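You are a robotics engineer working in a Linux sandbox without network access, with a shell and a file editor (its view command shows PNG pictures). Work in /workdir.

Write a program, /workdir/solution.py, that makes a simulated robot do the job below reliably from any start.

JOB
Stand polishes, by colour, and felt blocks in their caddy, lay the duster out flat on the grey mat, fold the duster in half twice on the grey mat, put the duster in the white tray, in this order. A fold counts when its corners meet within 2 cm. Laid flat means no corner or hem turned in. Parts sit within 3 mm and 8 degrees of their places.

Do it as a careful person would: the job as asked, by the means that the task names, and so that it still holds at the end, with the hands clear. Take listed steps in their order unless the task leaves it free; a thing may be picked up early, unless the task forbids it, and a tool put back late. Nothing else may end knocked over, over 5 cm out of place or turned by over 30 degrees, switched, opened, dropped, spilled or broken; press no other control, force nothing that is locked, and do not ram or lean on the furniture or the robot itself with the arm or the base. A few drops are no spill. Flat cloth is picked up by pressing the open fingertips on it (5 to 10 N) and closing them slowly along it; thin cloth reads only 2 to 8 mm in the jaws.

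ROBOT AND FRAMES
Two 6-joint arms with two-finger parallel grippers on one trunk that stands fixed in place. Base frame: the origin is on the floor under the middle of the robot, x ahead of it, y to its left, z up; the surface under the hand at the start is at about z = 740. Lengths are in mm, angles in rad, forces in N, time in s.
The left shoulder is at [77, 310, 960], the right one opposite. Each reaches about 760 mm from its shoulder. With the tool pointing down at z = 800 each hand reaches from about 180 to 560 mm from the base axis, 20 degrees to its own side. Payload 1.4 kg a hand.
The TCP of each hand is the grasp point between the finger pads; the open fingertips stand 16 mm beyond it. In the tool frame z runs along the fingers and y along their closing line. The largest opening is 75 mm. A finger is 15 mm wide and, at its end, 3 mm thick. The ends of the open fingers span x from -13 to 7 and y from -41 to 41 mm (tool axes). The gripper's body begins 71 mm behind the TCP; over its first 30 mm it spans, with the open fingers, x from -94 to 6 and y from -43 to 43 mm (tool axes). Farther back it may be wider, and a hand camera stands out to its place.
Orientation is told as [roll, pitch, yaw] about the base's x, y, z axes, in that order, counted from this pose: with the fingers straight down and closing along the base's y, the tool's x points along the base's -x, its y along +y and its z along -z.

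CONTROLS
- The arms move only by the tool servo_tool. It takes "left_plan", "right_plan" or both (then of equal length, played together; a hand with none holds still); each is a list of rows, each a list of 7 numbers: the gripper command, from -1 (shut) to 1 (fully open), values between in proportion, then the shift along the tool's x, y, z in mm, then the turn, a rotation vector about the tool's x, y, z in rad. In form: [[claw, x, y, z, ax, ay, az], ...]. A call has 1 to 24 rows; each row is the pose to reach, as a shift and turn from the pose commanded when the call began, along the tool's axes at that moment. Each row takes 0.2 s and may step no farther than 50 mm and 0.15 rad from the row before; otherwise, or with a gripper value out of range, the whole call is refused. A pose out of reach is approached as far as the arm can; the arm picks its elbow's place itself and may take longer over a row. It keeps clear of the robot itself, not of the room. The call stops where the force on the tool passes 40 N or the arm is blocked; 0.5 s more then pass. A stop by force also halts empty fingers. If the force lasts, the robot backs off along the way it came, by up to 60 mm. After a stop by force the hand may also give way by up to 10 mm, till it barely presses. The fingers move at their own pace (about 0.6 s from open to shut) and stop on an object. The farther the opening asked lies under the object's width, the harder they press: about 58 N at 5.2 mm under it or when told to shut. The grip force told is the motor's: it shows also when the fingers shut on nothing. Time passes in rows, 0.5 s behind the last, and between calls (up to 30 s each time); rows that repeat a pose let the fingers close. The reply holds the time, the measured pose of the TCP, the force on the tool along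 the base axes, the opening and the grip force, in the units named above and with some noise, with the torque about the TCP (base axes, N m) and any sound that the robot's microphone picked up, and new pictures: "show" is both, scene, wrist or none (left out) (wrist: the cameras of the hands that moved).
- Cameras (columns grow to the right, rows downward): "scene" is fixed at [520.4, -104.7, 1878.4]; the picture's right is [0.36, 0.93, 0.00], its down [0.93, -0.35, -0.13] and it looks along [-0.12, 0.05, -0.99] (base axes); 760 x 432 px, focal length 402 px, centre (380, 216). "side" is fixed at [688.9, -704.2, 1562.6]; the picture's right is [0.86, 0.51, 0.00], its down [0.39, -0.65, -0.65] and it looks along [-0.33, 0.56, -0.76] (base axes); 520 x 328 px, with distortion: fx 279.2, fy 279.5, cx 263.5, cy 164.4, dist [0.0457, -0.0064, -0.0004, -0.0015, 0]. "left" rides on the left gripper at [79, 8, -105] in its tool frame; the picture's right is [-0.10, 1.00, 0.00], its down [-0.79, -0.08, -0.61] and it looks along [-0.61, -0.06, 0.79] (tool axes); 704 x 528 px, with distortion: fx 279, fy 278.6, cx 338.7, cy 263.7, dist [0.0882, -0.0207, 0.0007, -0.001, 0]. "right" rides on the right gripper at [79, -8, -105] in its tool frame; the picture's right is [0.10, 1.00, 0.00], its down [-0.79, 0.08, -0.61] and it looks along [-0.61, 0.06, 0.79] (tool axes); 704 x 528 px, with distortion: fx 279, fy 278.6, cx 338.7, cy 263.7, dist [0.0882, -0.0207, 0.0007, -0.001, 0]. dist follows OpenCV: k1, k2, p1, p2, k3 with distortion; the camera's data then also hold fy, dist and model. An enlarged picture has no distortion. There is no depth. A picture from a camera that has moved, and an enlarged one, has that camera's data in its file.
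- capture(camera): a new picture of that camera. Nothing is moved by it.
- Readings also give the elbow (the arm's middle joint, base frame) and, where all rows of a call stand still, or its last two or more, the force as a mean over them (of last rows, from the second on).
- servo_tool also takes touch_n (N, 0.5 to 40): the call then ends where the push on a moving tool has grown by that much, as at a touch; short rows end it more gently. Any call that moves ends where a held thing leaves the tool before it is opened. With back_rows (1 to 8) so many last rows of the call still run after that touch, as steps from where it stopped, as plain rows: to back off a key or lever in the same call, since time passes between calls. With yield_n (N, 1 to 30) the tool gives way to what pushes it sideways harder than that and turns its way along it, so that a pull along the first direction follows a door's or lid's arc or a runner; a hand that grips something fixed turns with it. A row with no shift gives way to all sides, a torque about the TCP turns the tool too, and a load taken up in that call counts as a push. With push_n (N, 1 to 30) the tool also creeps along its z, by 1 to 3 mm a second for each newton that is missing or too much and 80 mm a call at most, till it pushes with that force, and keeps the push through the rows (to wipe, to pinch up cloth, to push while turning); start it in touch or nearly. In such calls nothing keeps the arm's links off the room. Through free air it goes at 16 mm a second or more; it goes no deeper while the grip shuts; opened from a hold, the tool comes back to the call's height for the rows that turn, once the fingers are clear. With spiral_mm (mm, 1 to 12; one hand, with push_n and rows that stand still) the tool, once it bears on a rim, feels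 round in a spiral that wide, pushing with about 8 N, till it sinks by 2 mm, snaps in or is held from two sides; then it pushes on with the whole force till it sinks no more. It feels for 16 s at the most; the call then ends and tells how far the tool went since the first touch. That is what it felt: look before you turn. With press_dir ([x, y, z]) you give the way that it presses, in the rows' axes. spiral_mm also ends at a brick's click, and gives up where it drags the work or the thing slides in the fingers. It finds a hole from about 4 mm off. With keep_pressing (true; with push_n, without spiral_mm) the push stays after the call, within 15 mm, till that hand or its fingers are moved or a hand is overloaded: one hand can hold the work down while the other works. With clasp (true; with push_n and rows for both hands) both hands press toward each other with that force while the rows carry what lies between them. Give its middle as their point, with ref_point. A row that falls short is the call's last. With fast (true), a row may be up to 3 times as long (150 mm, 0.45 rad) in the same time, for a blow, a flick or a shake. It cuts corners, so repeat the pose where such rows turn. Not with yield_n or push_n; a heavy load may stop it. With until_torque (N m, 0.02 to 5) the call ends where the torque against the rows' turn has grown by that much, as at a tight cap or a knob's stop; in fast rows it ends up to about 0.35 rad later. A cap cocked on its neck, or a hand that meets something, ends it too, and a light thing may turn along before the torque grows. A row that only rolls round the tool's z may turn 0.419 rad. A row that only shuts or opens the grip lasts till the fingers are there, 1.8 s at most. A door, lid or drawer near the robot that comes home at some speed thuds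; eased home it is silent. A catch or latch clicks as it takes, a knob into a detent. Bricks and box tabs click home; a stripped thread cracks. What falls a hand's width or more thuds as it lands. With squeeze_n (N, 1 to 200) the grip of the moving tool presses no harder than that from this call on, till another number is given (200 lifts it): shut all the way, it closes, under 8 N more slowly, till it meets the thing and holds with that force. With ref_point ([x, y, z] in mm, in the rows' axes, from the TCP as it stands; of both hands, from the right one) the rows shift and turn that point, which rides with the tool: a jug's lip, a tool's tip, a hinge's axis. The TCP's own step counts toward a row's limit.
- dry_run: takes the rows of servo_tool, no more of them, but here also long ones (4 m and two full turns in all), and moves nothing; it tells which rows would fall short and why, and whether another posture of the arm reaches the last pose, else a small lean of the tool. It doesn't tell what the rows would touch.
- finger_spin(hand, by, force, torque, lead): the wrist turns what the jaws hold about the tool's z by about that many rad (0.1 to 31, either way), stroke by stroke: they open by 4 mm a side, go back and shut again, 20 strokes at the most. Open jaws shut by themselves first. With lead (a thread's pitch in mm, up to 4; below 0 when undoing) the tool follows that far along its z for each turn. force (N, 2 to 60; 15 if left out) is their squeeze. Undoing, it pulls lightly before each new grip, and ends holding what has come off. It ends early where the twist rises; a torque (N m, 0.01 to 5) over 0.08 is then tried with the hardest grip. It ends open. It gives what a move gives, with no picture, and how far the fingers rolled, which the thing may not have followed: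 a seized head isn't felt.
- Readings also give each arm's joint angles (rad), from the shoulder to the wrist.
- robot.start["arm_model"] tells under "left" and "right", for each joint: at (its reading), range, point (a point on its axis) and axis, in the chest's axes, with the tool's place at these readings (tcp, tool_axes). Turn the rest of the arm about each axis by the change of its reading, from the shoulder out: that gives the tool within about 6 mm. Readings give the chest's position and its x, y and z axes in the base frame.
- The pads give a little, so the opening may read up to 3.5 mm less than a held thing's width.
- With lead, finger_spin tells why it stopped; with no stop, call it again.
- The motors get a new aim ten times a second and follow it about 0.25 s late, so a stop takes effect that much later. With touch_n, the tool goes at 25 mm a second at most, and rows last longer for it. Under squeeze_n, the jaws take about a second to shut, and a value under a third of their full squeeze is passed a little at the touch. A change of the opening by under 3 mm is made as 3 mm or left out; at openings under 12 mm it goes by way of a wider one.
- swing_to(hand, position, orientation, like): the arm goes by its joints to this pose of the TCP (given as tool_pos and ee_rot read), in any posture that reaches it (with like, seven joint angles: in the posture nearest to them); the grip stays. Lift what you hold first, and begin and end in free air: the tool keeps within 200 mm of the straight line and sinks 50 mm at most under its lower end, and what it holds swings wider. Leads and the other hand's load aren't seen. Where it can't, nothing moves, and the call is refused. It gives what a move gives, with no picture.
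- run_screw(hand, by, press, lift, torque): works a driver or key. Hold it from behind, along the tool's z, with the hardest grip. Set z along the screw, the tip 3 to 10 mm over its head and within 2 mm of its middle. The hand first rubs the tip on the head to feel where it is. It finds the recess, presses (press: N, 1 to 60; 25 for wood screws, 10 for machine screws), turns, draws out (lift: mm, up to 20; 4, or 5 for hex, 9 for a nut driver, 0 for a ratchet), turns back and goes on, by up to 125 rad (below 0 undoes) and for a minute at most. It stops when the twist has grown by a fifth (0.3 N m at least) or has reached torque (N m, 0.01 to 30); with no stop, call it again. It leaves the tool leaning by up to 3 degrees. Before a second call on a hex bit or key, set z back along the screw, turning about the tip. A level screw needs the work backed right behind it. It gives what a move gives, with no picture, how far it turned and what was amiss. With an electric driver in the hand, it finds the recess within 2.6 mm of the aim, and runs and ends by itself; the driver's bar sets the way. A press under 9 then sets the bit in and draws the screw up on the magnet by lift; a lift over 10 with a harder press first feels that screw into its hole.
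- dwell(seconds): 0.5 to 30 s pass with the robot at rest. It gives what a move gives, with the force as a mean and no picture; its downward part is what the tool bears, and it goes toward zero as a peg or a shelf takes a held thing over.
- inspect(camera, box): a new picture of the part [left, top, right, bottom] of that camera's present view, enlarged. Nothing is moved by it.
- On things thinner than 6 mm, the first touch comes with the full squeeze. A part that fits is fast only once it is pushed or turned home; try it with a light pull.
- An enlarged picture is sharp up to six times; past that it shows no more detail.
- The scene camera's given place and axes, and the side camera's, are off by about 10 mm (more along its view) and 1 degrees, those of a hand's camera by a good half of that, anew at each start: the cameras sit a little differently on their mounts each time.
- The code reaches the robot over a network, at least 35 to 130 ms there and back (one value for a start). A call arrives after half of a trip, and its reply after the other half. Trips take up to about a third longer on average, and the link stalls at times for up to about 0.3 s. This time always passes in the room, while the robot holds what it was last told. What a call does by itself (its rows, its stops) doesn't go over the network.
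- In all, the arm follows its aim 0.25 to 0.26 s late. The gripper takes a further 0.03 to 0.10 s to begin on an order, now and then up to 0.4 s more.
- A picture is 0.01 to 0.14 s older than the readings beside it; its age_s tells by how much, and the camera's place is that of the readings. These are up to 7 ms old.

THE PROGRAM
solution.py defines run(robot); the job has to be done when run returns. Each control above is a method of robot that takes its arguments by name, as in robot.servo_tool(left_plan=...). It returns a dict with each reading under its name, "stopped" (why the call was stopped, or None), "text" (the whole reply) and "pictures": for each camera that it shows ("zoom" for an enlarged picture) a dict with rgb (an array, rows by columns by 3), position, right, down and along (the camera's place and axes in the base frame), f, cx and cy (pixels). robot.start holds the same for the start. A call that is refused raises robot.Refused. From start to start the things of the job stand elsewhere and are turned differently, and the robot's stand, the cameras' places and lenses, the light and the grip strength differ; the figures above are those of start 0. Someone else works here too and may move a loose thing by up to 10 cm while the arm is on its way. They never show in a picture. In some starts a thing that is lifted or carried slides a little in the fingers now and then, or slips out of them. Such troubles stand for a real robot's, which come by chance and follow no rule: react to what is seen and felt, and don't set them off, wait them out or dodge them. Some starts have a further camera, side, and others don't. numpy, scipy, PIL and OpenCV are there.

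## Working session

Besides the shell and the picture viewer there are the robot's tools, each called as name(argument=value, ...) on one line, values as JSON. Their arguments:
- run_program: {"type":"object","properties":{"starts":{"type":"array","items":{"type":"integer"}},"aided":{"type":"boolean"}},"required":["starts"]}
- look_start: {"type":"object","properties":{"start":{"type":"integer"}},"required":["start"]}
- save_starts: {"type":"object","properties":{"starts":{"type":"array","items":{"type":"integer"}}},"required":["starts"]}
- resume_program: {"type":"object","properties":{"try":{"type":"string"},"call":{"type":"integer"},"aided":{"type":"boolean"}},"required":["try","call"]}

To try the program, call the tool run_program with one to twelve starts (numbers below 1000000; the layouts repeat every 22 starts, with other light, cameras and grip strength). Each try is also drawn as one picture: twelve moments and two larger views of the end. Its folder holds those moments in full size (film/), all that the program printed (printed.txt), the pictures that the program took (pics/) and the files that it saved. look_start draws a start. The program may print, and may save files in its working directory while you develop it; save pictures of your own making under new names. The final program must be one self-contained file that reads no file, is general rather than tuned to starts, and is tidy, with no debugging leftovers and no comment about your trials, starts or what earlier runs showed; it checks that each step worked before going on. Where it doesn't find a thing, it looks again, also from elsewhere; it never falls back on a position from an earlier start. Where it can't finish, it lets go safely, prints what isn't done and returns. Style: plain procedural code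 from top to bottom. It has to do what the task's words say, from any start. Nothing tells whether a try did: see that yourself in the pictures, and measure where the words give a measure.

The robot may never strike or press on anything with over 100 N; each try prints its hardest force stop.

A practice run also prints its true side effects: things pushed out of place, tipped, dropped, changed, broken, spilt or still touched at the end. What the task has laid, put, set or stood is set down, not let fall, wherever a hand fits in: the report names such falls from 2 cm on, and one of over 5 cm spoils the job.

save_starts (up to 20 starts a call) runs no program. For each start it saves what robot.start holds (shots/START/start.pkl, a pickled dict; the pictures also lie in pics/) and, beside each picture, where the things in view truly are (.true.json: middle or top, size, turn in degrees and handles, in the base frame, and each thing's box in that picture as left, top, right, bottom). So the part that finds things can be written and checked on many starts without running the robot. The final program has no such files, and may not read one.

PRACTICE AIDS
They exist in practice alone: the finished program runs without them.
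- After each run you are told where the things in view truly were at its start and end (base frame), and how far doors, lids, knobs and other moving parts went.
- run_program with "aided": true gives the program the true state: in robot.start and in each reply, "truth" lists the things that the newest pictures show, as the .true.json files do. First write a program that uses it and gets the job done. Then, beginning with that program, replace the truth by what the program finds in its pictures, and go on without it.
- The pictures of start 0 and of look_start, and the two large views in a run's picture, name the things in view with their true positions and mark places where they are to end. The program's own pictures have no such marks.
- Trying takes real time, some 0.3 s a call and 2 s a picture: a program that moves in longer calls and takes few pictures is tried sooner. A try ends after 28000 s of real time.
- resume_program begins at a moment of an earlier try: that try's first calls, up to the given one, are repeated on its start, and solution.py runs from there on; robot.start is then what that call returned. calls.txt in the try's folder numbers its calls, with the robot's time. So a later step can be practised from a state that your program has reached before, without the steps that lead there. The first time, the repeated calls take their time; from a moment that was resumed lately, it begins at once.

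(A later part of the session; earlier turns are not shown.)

View /workdir/out/a.png

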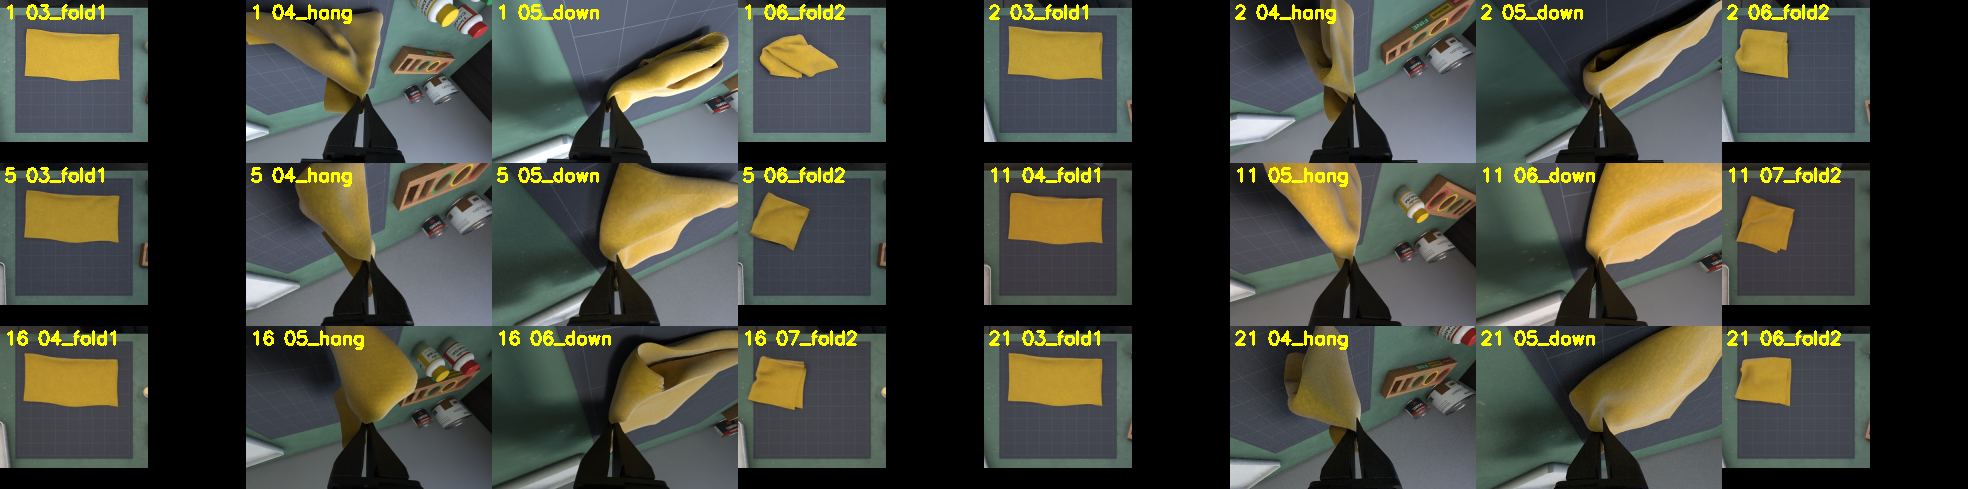

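```bash
cd /workdir/dev; wc -l src/*.py *.py; cat src/00_head.py src/10_geometry.py src/20_arm.py src/30_motion.py
```

```text
    40 src/00_head.py
    81 src/10_geometry.py
   117 src/20_arm.py
   114 src/30_motion.py
    52 src/33_clearance.py
    22 src/35_touch.py
   146 src/40_camera.py
   153 src/50_calibration.py
    71 src/70_duster_vision.py
   133 src/75_duster_handling.py
    68 src/80_folding.py
     3 build.py
    38 calfit.py
   995 core.py
    49 devutil.py
   198 exp.py
    12 fr.py
    51 kin.py
    76 matfit.py
    11 mont.py
     4 snaps.py
  2434 total
"""Stand the polishes and felt blocks in their caddy, lay the duster out on the
mat, fold it twice and put it in the tray.

All places are kept in a frame tied to the grey mat. The scene camera and both
arms are first calibrated against the mat's edges and grid; every later step is
aimed from fresh pictures and checked in pictures afterwards.
"""
import itertools
import re

import cv2
import numpy as np
from scipy.ndimage import gaussian_filter, map_coordinates
from scipy.optimize import least_squares
from scipy.spatial.transform import Rotation

HANDS = ("left", "right")
SIDE = {"left": 1, "right": -1}
BENCH_Z = 740.0
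MAT_Z = 742.0
MAT_HALF = 190.0
GRID_PITCH = 40.0
FULL_OPENING = 75.0
TIP_REACH = 16.0
UP = np.array([0.0, 0.0, 1.0])
SMALL_STEP = np.array([12.0, 12.0, 12.0, 0.05, 0.05, 0.05])

STATE = {}
ARMS = {}


class Unfinished(Exception):
    """A step of the job could not be done."""


# Outlines of the hand in its tool frame, with a margin; a finger's y counts from its pad.
FINGER_HULL = [(x, y, z) for z, xs, ys in ((19, (-8, 8), (-3, 6)), (-72, (-42, 12), (-3, 32))) for x in xs for y in ys]
PALM_HULL = list(itertools.product((-60, 10), (-62, 62), (-66, -100)))


# ---------------------------------------------------------------- geometry

def unit(v):
    return np.asarray(v, float) / np.linalg.norm(v)


def rot(vector):
    return cv2.Rodrigues(np.asarray(vector, float))[0]


def rot_vector(matrix):
    return Rotation.from_matrix(matrix).as_rotvec()


def pose(matrix=np.eye(3), place=(0, 0, 0)):
    out = np.eye(4)
    out[:3, :3], out[:3, 3] = matrix, place
    return out


def inverse(frame):
    return pose(frame[:3, :3].T, -frame[:3, :3].T @ frame[:3, 3])


def apply(frame, points):
    return np.asarray(points, float) @ frame[:3, :3].T + frame[:3, 3]


def shifted(frame, shift):
    return pose(frame[:3, :3], frame[:3, 3] + shift)


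def nudged(frame, step):
    """The frame shifted by step[:3] and turned about its origin by step[3:]."""
    return pose(rot(step[3:]) @ frame[:3, :3], frame[:3, 3] + step[:3])


def gap(start, end):
    """The step that nudges one frame into another."""
    return np.r_[end[:3, 3] - start[:3, 3], rot_vector(end[:3, :3] @ start[:3, :3].T)]


def blend(start, end, share):
    return nudged(start, gap(start, end) * share)


def wrapped(angle, period=2 * np.pi):
    return (angle + period / 2) % period - period / 2


def heading(v):
    return np.arctan2(v[1], v[0])


def direction(angle):
    return np.array([np.cos(angle), np.sin(angle)])


def at(xy, z):
    return np.array([xy[0], xy[1], z], float)


def flat_pose(xy, z, yaw):
    return pose(rot(UP * yaw), at(xy, z))


def tool_pose(place, yaw=0.0, tilt=0.0, roll=0.0):
    """Fingers down, closing across the heading yaw, their tips swung ahead by tilt."""
    turn = rot(UP * yaw) @ rot([0, -tilt, 0]) @ rot([roll, 0, 0])
    return pose(turn @ np.diag([-1.0, 1.0, -1.0]), place)


def yaw_of(tool):
    return heading(tool[:3, 1]) - np.pi / 2


def squared_up(matrix):
    u, _, v = np.linalg.svd(matrix)
    return u @ v


# ---------------------------------------------------------------- arm model

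JOINTS = [0, 1, 3, 4, 5, 6]
# Expected size of each error of an arm: joint zeros, sag under the arm's own
# weight, place and lean of its foot, and place and turn of the tool on it.
ERROR_SCALE = np.r_[[0.04] * 6, 0.001, 0.004, 0.006, [20.0] * 3, [0.012] * 3, [3.0] * 3, [0.012] * 3]


def set_up_arm(hand):
    start = STATE["reply"]
    model = start["arm_model"][hand]
    chest = pose(squared_up(np.array(start["chest axes"]).T), start["chest position"])
    arm = ARMS[hand] = {
        "zero": np.array(model["at"])[JOINTS],
        "range": np.array(model["range"])[JOINTS],
        "points": apply(chest, np.array(model["point"])[JOINTS]),
        "axes": np.array([chest[:3, :3] @ unit(model["axis"][j]) for j in JOINTS]),
        "tool": chest @ pose(squared_up(np.array(model["tool_axes"]).T), model["tcp"]),
        "errors": np.zeros(len(ERROR_SCALE)),
        "sightings": [],
        "opening": FULL_OPENING,
    }
    arm["command"] = read_pose(hand)
    arm["told_mount"] = inverse(arm["command"]) @ camera_pose(start["pictures"][hand])
    arm["mount"] = arm["told_mount"]


def chain(hand, q):
    """Tool pose, joint points and joint axes of the ideal arm."""
    arm = ARMS[hand]
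    turn, shift = np.eye(3), np.zeros(3)
    points, axes = np.empty((6, 3)), np.empty((6, 3))
    for j, angle in enumerate(q - arm["zero"]):
        points[j], axes[j] = turn @ arm["points"][j] + shift, turn @ arm["axes"][j]
        turn = turn @ rot(arm["axes"][j] * angle)
        shift = points[j] - turn @ arm["points"][j]
    return pose(turn, shift) @ arm["tool"], points, axes


def weight_torques(hand, q):
    """Rough torques (N m) of the arm's own weight on its three pitch joints."""
    tool, points, axes = chain(hand, q)
    middles = np.array([points[1:3].mean(0), points[2:4].mean(0), apply(tool, [-45, 0, -135])])
    moments = [np.cross(middles[j - 1:] - points[j], -UP * 0.00981) @ axes[j] for j in (1, 2, 3)]
    return np.array([m @ np.array([1.4, 1.0, 1.5])[j:] for j, m in enumerate(moments)])


def true_pose(hand, q, errors=None, torques=None):
    """Where the tool really is when the joints read q."""
    e = ARMS[hand]["errors"] if errors is None else errors
    torques = weight_torques(hand, q) if torques is None else torques
    tool = chain(hand, q + e[:6] + np.r_[0, e[6:9] * torques, 0, 0])[0]
    foot = pose(place=ARMS[hand]["points"][0])
    return nudged(foot, e[9:15]) @ inverse(foot) @ tool @ pose(rot(e[18:21]), e[15:18])


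def ideal_joints(hand, goal, q):
    """Joint angles of the ideal arm for a pose, and whether they reach it."""
    low, high = ARMS[hand]["range"].T
    last = np.inf
    for _ in range(30):
        tool, points, axes = chain(hand, q)
        miss = gap(tool, goal) * [1, 1, 1, 200, 200, 200]
        size = np.linalg.norm(miss)
        if size < 0.05 or abs(last - size) < 0.002 * size:
            break
        last = size
        jacobian = np.vstack([np.cross(axes, tool[:3, 3] - points).T, 200 * axes.T])
        step = np.linalg.solve(jacobian.T @ jacobian + 16 * np.eye(6), jacobian.T @ miss)
        q = np.clip(q + step * min(1, 0.5 / np.abs(step).max()), low, high)
    return q, size < 0.3


def first_guess(hand, goal):
    arm = ARMS[hand]
    bearing = heading(apply(goal, [-45, 0, -160]) - arm["points"][0])
    home = heading(arm["points"][3] - arm["points"][0])
    swivel = arm["zero"][0] + (bearing - home) * arm["axes"][0, 2]
    twist = np.clip(wrapped(yaw_of(goal) - bearing) * arm["axes"][5, 2], -1.9, 1.9)
    return np.array([swivel, 0.7, 1.6, 0.7, np.pi / 2, twist])


def joints_for(hand, goal, q=None):
    """Joint readings that truly put the tool at goal, and whether it is in reach."""
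    q, reached = ideal_joints(hand, goal, first_guess(hand, goal) if q is None else q)
    for _ in range(3):
        aim = chain(hand, q)[0] @ inverse(true_pose(hand, q)) @ goal
        q, reached = ideal_joints(hand, aim, q)
    return q, reached


def joint_margin(hand, q):
    """Distance (rad) to the nearest joint stop or to the stretched elbow."""
    low, high = ARMS[hand]["range"].T
    return min((q - low).min(), (high - q).min(), q[2] - 0.42)


def read_joints(hand):
    reply = STATE["reply"]
    q = np.array(reply[hand + "_joint angles"])[JOINTS]
    tool = chain(hand, q)[0]
    place = 0.3 * tool[:3, 3] + 0.7 * np.array(reply[hand + "_tool_pos"])
    return ideal_joints(hand, pose(tool[:3, :3], place), q)[0]


def read_pose(hand):
    return chain(hand, read_joints(hand))[0]


def where(hand):
    return true_pose(hand, read_joints(hand))


def width(hand):
    return STATE["reply"][hand + "_gripper_width"]


# ---------------------------------------------------------------- motion

def play(aims, openings=None, **options):
    """Send rows of reading-frame poses, 24 to a call; tell why they stopped, if so.

    A stop only because a held thing shifted or left is passed over: what the
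    fingers hold is judged from their opening and from pictures.
    """
    count, first = len(next(iter(aims.values()))), 0
    while first < count:
        plans, last = {}, min(first + 24, count) - 1
        for hand, frames in aims.items():
            arm = ARMS[hand]
            jaws = openings[hand] if openings else [arm["opening"]] * count
            steps = [inverse(arm["command"]) @ frame for frame in frames[first:last + 1]]
            plans[hand + "_plan"] = [
                [float(np.clip(2 * jaw / FULL_OPENING - 1, -1, 1)), *step[:3, 3].round(3).tolist(),
                 *rot_vector(step[:3, :3]).round(5).tolist()] for jaw, step in zip(jaws[first:], steps)]
        reply = STATE["reply"] = STATE["robot"].servo_tool(**plans, **options)
        stop = reply["stopped"]
        row = re.search(r"row (\d+)", stop or "")
        last = min(last, first + int(row.group(1)) - 1) if row else last
        for hand, frames in aims.items():
            fell_short = re.search(hand + r" hand out of reach.*row %d\b" % (last - first + 1), reply["text"])
            ARMS[hand]["command"] = read_pose(hand) if stop or fell_short else frames[last]
            if openings:
                ARMS[hand]["opening"] = openings[hand][last]
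        if stop and "left the tool" not in stop:
            return stop
        if stop:
            follow({hand: [frames[last]] for hand, frames in aims.items()})
        first = last + 1
    return None


def rows_between(start, end, speed):
    step = gap(start, end)
    return max(np.linalg.norm(step[:3]) / speed, np.linalg.norm(step[3:]) / (0.045 + speed * 0.002))


def follow(paths, speed=30.0, **options):
    """Run through reading-frame poses at about speed mm a row, easing in and out."""
    paths = {hand: [ARMS[hand]["command"], *frames] for hand, frames in paths.items()}
    legs = np.max([[rows_between(a, b, speed) for a, b in zip(frames, frames[1:])]
                   for frames in paths.values()], axis=0) + 1e-6
    marks = np.r_[0, np.cumsum(legs)]
    rows = int(np.ceil(marks[-1] + 1.4))
    pace = np.minimum(1, np.minimum(np.arange(rows) + 1, rows - np.arange(rows)) / 2.5)
    places = np.interp(np.cumsum(pace) / pace.sum() * marks[-1], marks, np.arange(len(marks)))
    spots = [(min(int(p), len(legs) - 1), p - min(int(p), len(legs) - 1)) for p in places]
    return play({hand: [blend(frames[i], frames[i + 1], share) for i, share in spots]
                 for hand, frames in paths.items()}, **options)


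def reading_for(hand, goal):
    """The pose to command so that the tool truly comes to goal."""
    q = joints_for(hand, goal)[0]
    return chain(hand, q)[0] @ inverse(true_pose(hand, q)) @ goal


def move(paths, speed=30.0, **options):
    """Move one hand or both in straight lines through true poses."""
    return follow({hand: [reading_for(hand, goal) for goal in goals]
                   for hand, goals in paths.items()}, speed, **options)


def travel(goals, speed=40.0):
    """Move through free air by the joints, never lower than the lower end."""
    paths = {}
    for hand, goal in goals.items():
        start, end = read_joints(hand), joints_for(hand, goal)[0]
        frames = [chain(hand, start + (end - start) * share)[0] for share in np.linspace(0, 1, 9)]
        floor = min(frames[0][2, 3], frames[-1][2, 3])
        paths[hand] = [shifted(frame, UP * max(0, floor - frame[2, 3])) for frame in frames[1:]]
    return follow(paths, speed)


def settle(aims, within=0.8, tries=5):
    """Work against the joints' friction until the readings meet the aims."""
    for _ in range(tries):
        misses = {hand: gap(read_pose(hand), aim) for hand, aim in aims.items()}
        misses = {hand: miss for hand, miss in misses.items()
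                  if np.linalg.norm(miss * [1, 1, 0.6, 60, 60, 60]) > within}
        if not misses or play({hand: [nudged(ARMS[hand]["command"], np.clip(miss, -SMALL_STEP, SMALL_STEP))]
                               for hand, miss in misses.items()}):
            return


def set_jaws(openings, rows=1, **options):
    """Bring the fingers to these openings over so many rows, the tools at rest."""
    ramps = {hand: [*np.linspace(ARMS[hand]["opening"], opening, rows + 1)[1:], opening]
             for hand, opening in openings.items()}
    return play({hand: [ARMS[hand]["command"]] * (rows + 1) for hand in openings}, ramps, **options)


def park(*hands):
    """Fold arms back beside the robot's plate, out of the scene camera's way."""
    rises = {hand: where(hand) for hand in hands if where(hand)[2, 3] < 925}
    if rises:
        travel({hand: raised(hand, tool, 935) for hand, tool in rises.items()})
    travel({hand: true_pose(hand, np.array([-SIDE[hand] * 1.2, -0.3, 2.0, 1.3, np.pi / 2, 0])) for hand in hands})


def raised(hand, tool, height):
    """The pose straight above, drawn toward the shoulder as far as reach demands."""
    inward = at(unit(ARMS[hand]["points"][0, :2] - tool[:2, 3]), 0)
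    for back in range(0, 200, 15):
        goal = shifted(tool, UP * (height - tool[2, 3]) + inward * back)
        q, reached = joints_for(hand, goal)
        if reached and joint_margin(hand, q) > 0.02:
            break
    return goal
```

```bash
cd /workdir/dev; cat src/33_clearance.py src/35_touch.py src/40_camera.py src/50_calibration.py
```

```text
# ---------------------------------------------------------------- clearance

def block(place, yaw, half, top, radius=0.0, bottom=BENCH_Z):
    """An upright obstacle: a rectangle, grown by a radius."""
    return {"frame": flat_pose(place, 0, yaw), "half": np.array(half), "radius": radius, "bottom": bottom, "top": top}


def hand_spheres(hand, opening):
    """The hand as balls (x, y, z, radius) in its tool frame."""
    finger = [(0, 2, 10, 7), (-6, 4, -4, 8), (-20, 5, -8, 7), (-4, 8, -22, 11), (-34, 8, -22, 9), (-5, 12, -42, 13),
              (-32, 12, -42, 13), (-58, 12, -42, 13), (-6, 13, -58, 15), (-45, 13, -58, 15), (-83, 13, -58, 15)]
    balls = [(x, side * (opening / 2 + y), z, r) for x, y, z, r in finger for side in (1, -1)]
    balls += [(x, y, -80, 17) for x in (-80, -45, -10) for y in (-30, 0, 30)]
    balls += [(-45, 0, -115, 34), (-45, 0, -175, 42), (5, 0, -122, 14), (40, 0, -122, 14),
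              (86, 8 * SIDE[hand], -118, 24)]
    return np.array(balls, float)


def room(balls, tool, obstacles):
    """The least gap between balls that ride on a tool and some obstacles."""
    centres, least = apply(tool, balls[:, :3]), np.inf
    for thing in obstacles:
        local = np.abs(apply(inverse(thing["frame"]), centres)[:, :2]) - thing["half"]
        aside = np.linalg.norm(np.maximum(local, 0), axis=1) + np.minimum(local.max(1), 0) - thing["radius"]
        above = np.maximum(thing["bottom"] - centres[:, 2], centres[:, 2] - thing["top"])
        gaps = np.hypot(np.maximum(aside, 0), np.maximum(above, 0)) + np.minimum(np.maximum(aside, above), 0)
        least = min(least, (gaps - balls[:, 3]).min())
    return least


def fixtures():
    """The robot's own plate, and the walls beyond the bench's left and far edges."""
    middle = STATE["mat"][:2, 3]
    return [block((0, 0), 0, (175, 420), 895, bottom=845), block(middle + [0, 750], 0, (900, 100), 2000),
            block(middle + [460, 0], 0, (100, 900), 2000)]


def in_reach(hand, tool, margin=0.04):
    q, reached = joints_for(hand, tool)
    return reached and joint_margin(hand, q) > margin


def workable(hand, tools, opening):
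    """Whether a hand reaches all these poses and stays clear of what stands about."""
    obstacles = fixtures() + STATE.get("standing", [])
    return all(room(hand_spheres(hand, opening), tool, obstacles) > 10 and in_reach(hand, tool) for tool in tools)


def bearing_to(hand, place):
    return heading(np.asarray(place)[:2] - ARMS[hand]["points"][0, :2])


JOINT_STIFFNESS = np.array([75.0, 75.0, 80.0, 10.0, 10.0, 10.0])


def tip_point(tilt):
    """The lowest point of the fingertips, in the tool frame."""
    return np.array([7 * np.clip(tilt / 0.1, -1, 1), 0, TIP_REACH])


def tip_pose(place, yaw, tilt):
    """The tool pose that puts the lowest point of the fingertips at a place."""
    tool = tool_pose([0, 0, 0], yaw, tilt)
    return shifted(tool, place - apply(tool, tip_point(tilt)))


def pressing(hand, goal, force):
    """The pose to command so that the soft arm, resting at goal, presses down with a force."""
    q = joints_for(hand, goal)[0]
    tool, points, axes = chain(hand, q)
    torques = np.cross(axes, apply(tool, [0, 0, TIP_REACH]) - points) @ (-UP * force / 1000)
    return chain(hand, q + torques / JOINT_STIFFNESS)[0]


# ---------------------------------------------------------------- pictures

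def camera_pose(picture):
    axes = np.array([picture["right"], picture["down"], picture["along"]]).T
    return pose(squared_up(axes), picture["position"])


def project(view, points, camera=None):
    """Pixels of points in a view."""
    camera = view["pose"] if camera is None else camera
    local = (np.asarray(points, float) - camera[:3, 3]) @ camera[:3, :3]
    depth = np.maximum(local[..., 2], 1e-3)
    x, y = local[..., 0] / depth, local[..., 1] / depth
    if view.get("dist") is not None:
        k1, k2, p1, p2, k3 = view["dist"]
        r = np.minimum(x * x + y * y, 3.0)
        gain = 1 + r * (k1 + r * (k2 + r * k3))
        x, y = (x * gain + 2 * p1 * x * y + p2 * (r + 2 * x * x),
                y * gain + p1 * (r + 2 * y * y) + 2 * p2 * x * y)
    pixels = np.stack([view["cx"] + view["f"] * x, view["cy"] + view.get("fy", view["f"]) * y], -1)
    return np.clip(pixels, -1e4, 1e4)


def inside(view, pixels, margin=3):
    rows, columns = view["rgb"].shape[:2]
    return ((pixels >= margin) & (pixels < [columns - 1 - margin, rows - 1 - margin])).all(-1)


def sample(image, pixels):
    return map_coordinates(image, [pixels[..., 1], pixels[..., 0]], order=1, mode="nearest")


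def log_colours(view, blur=0.7):
    return np.log(gaussian_filter(view["rgb"].astype(np.float32), (blur, blur, 0)) + 4)


def greenness(logs):
    return logs[..., 1] - 0.3 * logs[..., 0] - 0.7 * logs[..., 2]


def plan_grid(low, high, z, step):
    """Points of a level rectangle; rows run along x, columns along y."""
    x, y = np.meshgrid(np.arange(low[0], high[0], step), np.arange(low[1], high[1], step), indexing="ij")
    return np.stack([x, y, np.full_like(x, z, dtype=float)], -1)


def from_above(view, image, points):
    """A view's image redrawn on a grid of points, and where the view holds them."""
    pixels = project(view, points).astype(np.float32)
    plan = cv2.remap(image, pixels[..., 0], pixels[..., 1], cv2.INTER_LINEAR, borderMode=cv2.BORDER_REPLICATE)
    return plan, inside(view, pixels, 1)


def scene_view(low=None, high=None, top=MAT_Z):
    """A picture from the scene camera, enlarged to a rectangle of the bench if one is given."""
    if low is None:
        picture = STATE["robot"].capture(camera="scene")["pictures"]["scene"]
    else:
        whole = STATE["scene"]
        pixels = project(whole, list(itertools.product((low[0], high[0]), (low[1], high[1]), (BENCH_Z, top))))
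        size = np.array(whole["rgb"].shape[1::-1])
        first = np.clip(np.floor(pixels.min(0)), 0, size - 24)
        last = np.clip(np.ceil(pixels.max(0)), first + 24, size)
        picture = STATE["robot"].inspect(camera="scene", box=[int(v) for v in (*first, *last)])["pictures"]["zoom"]
    return dict(picture, pose=STATE["scene"]["pose"])


def hand_view(hand):
    """A picture from a hand's camera, with the camera's calibrated pose."""
    picture = STATE["robot"].capture(camera=hand)["pictures"][hand]
    q = read_joints(hand)
    return dict(picture, pose=true_pose(hand, q) @ ARMS[hand]["mount"], joints=q, hand=hand)


def clear_of_gripper(view, pixels):
    """Which pixels of a view lie in the picture and off the hand's own outline."""
    free = inside(view, pixels, 5)
    if "hand" in view:
        half = width(view["hand"]) / 2
        mask = np.zeros(view["rgb"].shape[:2], np.uint8)
        fingers = [[(x, s * (half + y), z) for x, y, z in FINGER_HULL] for s in (1, -1)]
        for hull in [*fingers, PALM_HULL]:
            outline = project(view, hull, ARMS[view["hand"]]["mount"])
            cv2.fillConvexPoly(mask, cv2.convexHull(np.round(outline).astype(np.int32)), 1)
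        mask[int(project(view, PALM_HULL, ARMS[view["hand"]]["mount"])[:, 1].max()):] = 1
        free[free] = mask[pixels[free][:, 1].astype(int), pixels[free][:, 0].astype(int)] == 0
    return free


def find_edges(view, image, points, along, toward, reach, ridge=False):
    """Seek, across each piece of a projected line, the strongest rise (or ridge).

    A rise counts in the direction toward. Returns the points that could be
    sought, the pixels found, the normals in the picture and the strengths.
    """
    pixels = project(view, points)
    keep = clear_of_gripper(view, pixels)
    points, pixels = points[keep], pixels[keep]
    tangent = project(view, points + along[keep]) - pixels
    tangent /= np.linalg.norm(tangent, axis=1, keepdims=True) + 1e-9
    normal = np.c_[-tangent[:, 1], tangent[:, 0]]
    normal *= np.sign((normal * (project(view, points + toward[keep]) - pixels)).sum(1))[:, None]
    offsets = np.arange(-reach - 2.5, reach + 2.6, 0.5)
    line = pixels[:, None] + offsets[None, :, None] * normal[:, None]
    profile = np.mean([sample(image, line + k * tangent[:, None]) for k in (-2.5, -1.2, 0, 1.2, 2.5)], axis=0)
    if ridge:
        before, after = profile[:, :-10], profile[:, 10:]
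        response = profile[:, 5:-5] - 0.5 * np.maximum(before, after) - 0.25 * (before + after)
    else:
        response = profile[:, 8:-2] - profile[:, 2:-8]
    best = response[:, 1:-1].argmax(1) + 1
    a, b, c = (response[np.arange(len(best)), best + k] for k in (-1, 0, 1))
    offset = offsets[5:-5][best] + 0.25 * np.clip((a - c) / np.minimum(a - 2 * b + c, -1e-9), -1, 1)
    return points, pixels + offset[:, None] * normal, normal, b


def robust_fit(residuals, start, prior, scale):
    """Gauss-Newton fit of a step vector; prior is its expected size about zero."""
    step = np.array(start, float)
    for _ in range(4):
        miss = residuals(step)
        nudges = np.diag(prior * 1e-3)
        jacobian = np.stack([(residuals(step + n) - miss) / n.sum() for n in nudges], 1)
        weights = 1 / (scale * (1 + (miss / scale) ** 2)) ** 2
        hessian = jacobian.T @ (jacobian * weights[:, None]) + np.diag(prior ** -2.0)
        step -= np.linalg.solve(hessian, jacobian.T @ (weights * miss) + step / prior ** 2)
    return step, residuals(step), hessian


def fit_camera(view, seek, stages, prior):
    """Refit a view's pose to lines of known place; gives the misses and the fit's firmness."""
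    start, step = view["pose"], np.zeros(6)
    for reach, scale in stages:
        points, found, normals = seek(reach)
        step, miss, hessian = robust_fit(
            lambda s: ((project(view, points, nudged(start, s)) - found) * normals).sum(1), step, prior, scale)
        view["pose"] = nudged(start, step)
    return miss, hessian


def strong(findings):
    """Join results of find_edges, each with its least strength."""
    kept = [[part[found[3] > least] for part in found[:3]] for found, least in findings]
    return [np.concatenate(parts) for parts in zip(*kept)]


# ---------------------------------------------------------------- calibration

# Where the very ends of the open fingers show, in the tool frame.
TIP_MARK = np.array([7.0, 39.4, 16.0])


def mat_lines():
    """Points, directions and normals along the mat's edges and along its grid lines."""
    edges, grid = [], []
    for turn in (rot(UP * k * np.pi / 2) for k in range(4)):
        edges += [[turn @ [MAT_HALF, a, 0], turn[:, 1], turn[:, 0]] for a in np.arange(-176, 177, 8)]
        grid += [[turn @ [g, a + part, 0], turn[:, 1], turn[:, 0]] for g in np.arange(20, 141, GRID_PITCH)
                 for a in np.arange(-180, 180, GRID_PITCH) for part in (10, 20, 30)]
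    mat = STATE["mat"]
    return [(apply(mat, lines[:, 0]), lines[:, 1] @ mat[:3, :3].T, lines[:, 2] @ mat[:3, :3].T)
            for lines in (np.array(edges), np.array(grid))]


def search_mat(view, low, high, yaws):
    """The best place and turn of the mat's square in a view, and how well it matches."""
    step, half = 4.0, MAT_HALF + 28
    points = plan_grid(np.array(low) - half, np.array(high) + half, MAT_Z, step)
    plan, seen = from_above(view, greenness(log_colours(view)), points)
    seen &= clear_of_gripper(view, project(view, points))
    low_green, high_green = np.percentile(plan[seen], [15, 70])
    plan = (np.clip((plan - low_green) / max(high_green - low_green, 0.1), 0, 1) - 0.5) * seen
    offsets = plan_grid((-half, -half), (half + 1, half + 1), 0, step)
    best = (-np.inf,)
    for yaw in yaws:
        depth = np.abs(offsets @ rot(UP * yaw))[..., :2].max(-1) - MAT_HALF
        pattern = np.sign(depth) * (np.abs(depth) < 20) - 0.1 * (depth < -20)
        match = cv2.matchTemplate(plan.astype(np.float32), pattern.astype(np.float32), cv2.TM_CCORR)
        row, column = np.unravel_index(match.argmax(), match.shape)
        score = 2 * match.max() / np.abs(pattern).sum()
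        if score > best[0]:
            best = (score, flat_pose(points[row, column, :2] + half, MAT_Z, yaw))
    return best


def fit_to_mat(view, reach, prior):
    """Refit a view's pose to the mat; gives the fit's firmness, or None if it is poor."""
    logs = log_colours(view)
    green, light = greenness(logs), logs.mean(-1)
    edges, grid = mat_lines()

    def seek(within):
        findings = [(find_edges(view, green, *edges, within), 0.06)]
        if within < 8:
            findings.append((find_edges(view, light, *grid, within, ridge=True), 0.025))
        return strong(findings)

    stages = [(r, r / 2.5) for r in (24, 14, 9, 6, 4, 2.5, 2) if r <= reach]
    miss, hessian = fit_camera(view, seek, stages, np.array(prior))
    good = np.abs(miss) < 1
    return hessian if good.sum() > 110 and good.mean() > 0.7 else None


def calibrate_scene_camera():
    """Find the mat, which fixes the frame, and fit the scene camera's pose to it."""
    for _ in range(3):
        picture = STATE["robot"].capture(camera="scene")["pictures"]["scene"]
        STATE["scene"] = dict(picture, pose=camera_pose(picture))
        score, STATE["mat"] = search_mat(STATE["scene"], (280, -350), (680, 450), np.radians(np.arange(-44, 45, 2)))
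        middle = STATE["mat"][:2, 3]
        view = scene_view(middle - 205, middle + 205)
        if score > 0.3 and fit_to_mat(view, 14, [10, 10, 15, 0.02, 0.02, 0.02]) is not None:
            STATE["scene"]["pose"] = view["pose"]
            return
        travel({hand: tool_pose([150, SIDE[hand] * 480, 1000], SIDE[hand] * 0.9) for hand in HANDS})
    raise Unfinished("the grey mat was not found")


def finger_tips(views):
    """Pixels of the two open fingers' ends, from the mean of views with differing backgrounds."""
    light = np.log(np.mean([view["rgb"].mean(-1) for view in views], axis=0) + 4)
    tips = []
    for side in (1, -1):
        guess = project(views[0], TIP_MARK * [1, side, 1], ARMS[views[0]["hand"]]["told_mount"])
        left, top = np.round(guess).astype(int) - 30
        patch = cv2.resize(light[top:top + 60, left:left + 60], None, fx=4, fy=4, interpolation=cv2.INTER_CUBIC)
        dark = patch < (np.percentile(patch, 3) + np.median(patch[:60])) / 2
        labels = cv2.connectedComponents(dark.astype(np.uint8))[1]
        bottom = labels[-1][labels[-1] > 0]
        if not len(bottom):
            return None
        rows, columns = np.nonzero(labels == np.bincount(bottom).argmax())
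        end = rows < rows.min() + 10
        tips.append([left + (columns[end].mean() + 0.5) / 4 - 0.5, top + rows.min() / 4 - 0.5])
    return np.array(tips)


def fit_mount(hand, views):
    """Find where the hand's camera really sits relative to the fingers."""
    arm, tips = ARMS[hand], finger_tips(views)
    if tips is not None:
        marks = [TIP_MARK, TIP_MARK * [1, -1, 1]]
        prior = np.array([4, 4, 4, 0.006, 0.006, 0.006])
        fit = least_squares(lambda s: np.r_[
            (project(views[0], marks, nudged(arm["told_mount"], s)) - tips).ravel() / 0.5, s / prior], np.zeros(6))
        if fit.cost < 15:
            arm["mount"] = nudged(arm["told_mount"], fit.x)


def fit_arm(hand):
    """Fit the arm's errors to all sightings of its camera's true pose."""
    arm = ARMS[hand]

    def residuals(scaled):
        misses = [s["weight"] @ gap(s["pose"], true_pose(hand, s["joints"], scaled * ERROR_SCALE, s["torques"])
                                    @ arm["mount"]) for s in arm["sightings"]]
        return np.r_[np.concatenate([m / (1 + m @ m / 40) ** 0.25 for m in misses]), scaled]

    arm["errors"] = least_squares(residuals, arm["errors"] / ERROR_SCALE, max_nfev=12).x * ERROR_SCALE


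def add_sighting(view, hessian):
    """Keep a view's fitted pose as evidence of its arm's errors."""
    spread = np.linalg.inv(hessian) + np.diag(np.array([0.7, 0.7, 0.7, 0.003, 0.003, 0.003]) ** 2)
    ARMS[view["hand"]]["sightings"].append({
        "pose": view["pose"], "joints": view["joints"], "torques": weight_torques(view["hand"], view["joints"]),
        "weight": np.linalg.cholesky(np.linalg.inv(spread)).T})


def calibrate_arm(hand):
    """Look at the mat from a spread of postures and fit the arm's errors."""
    arm, side, middle = ARMS[hand], SIDE[hand], STATE["mat"][:2, 3]
    views = []
    for ahead, aside, height, turn, tilt in [
            (-80, 60, 945, 0.5, 0.0), (-120, 100, 900, 1.0, 0.0), (-110, -60, 860, 0.9, -0.1),
            (-10, -70, 860, -0.5, 0.3), (90, 0, 880, 0.0, 0.5), (70, 70, 870, 1.0, 0.3),
            (0, 40, 830, -0.9, 0.1), (-90, 40, 840, -0.2, 0.2), (-40, 80, 930, 0.4, 0.3)]:
        place = at(middle + [ahead, side * aside], height)
        yaw = heading(place - arm["points"][0]) + side * turn
        travel({hand: raised(hand, tool_pose(place, yaw, tilt), height)})
        STATE["reply"] = STATE["robot"].dwell(seconds=0.5)
        view = hand_view(hand)
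        views.append(view)
        if len(arm["sightings"]) < 2:
            yaws = yaw_of(STATE["mat"]) + np.radians(np.arange(-8, 9, 2))
            view["pose"] = STATE["mat"] @ inverse(search_mat(view, middle - 90, middle + 90, yaws)[1]) @ view["pose"]
            hessian = fit_to_mat(view, 24, [30, 30, 20, 0.08, 0.08, 0.08])
        else:
            hessian = fit_to_mat(view, 14, [8, 8, 8, 0.03, 0.03, 0.03])
        if hessian is not None:
            add_sighting(view, hessian)
            fit_arm(hand)
    if len(arm["sightings"]) < 4:
        raise Unfinished(f"the {hand} hand's camera could not make out the mat")
    fit_mount(hand, views)
    fit_arm(hand)
    park(hand)
```

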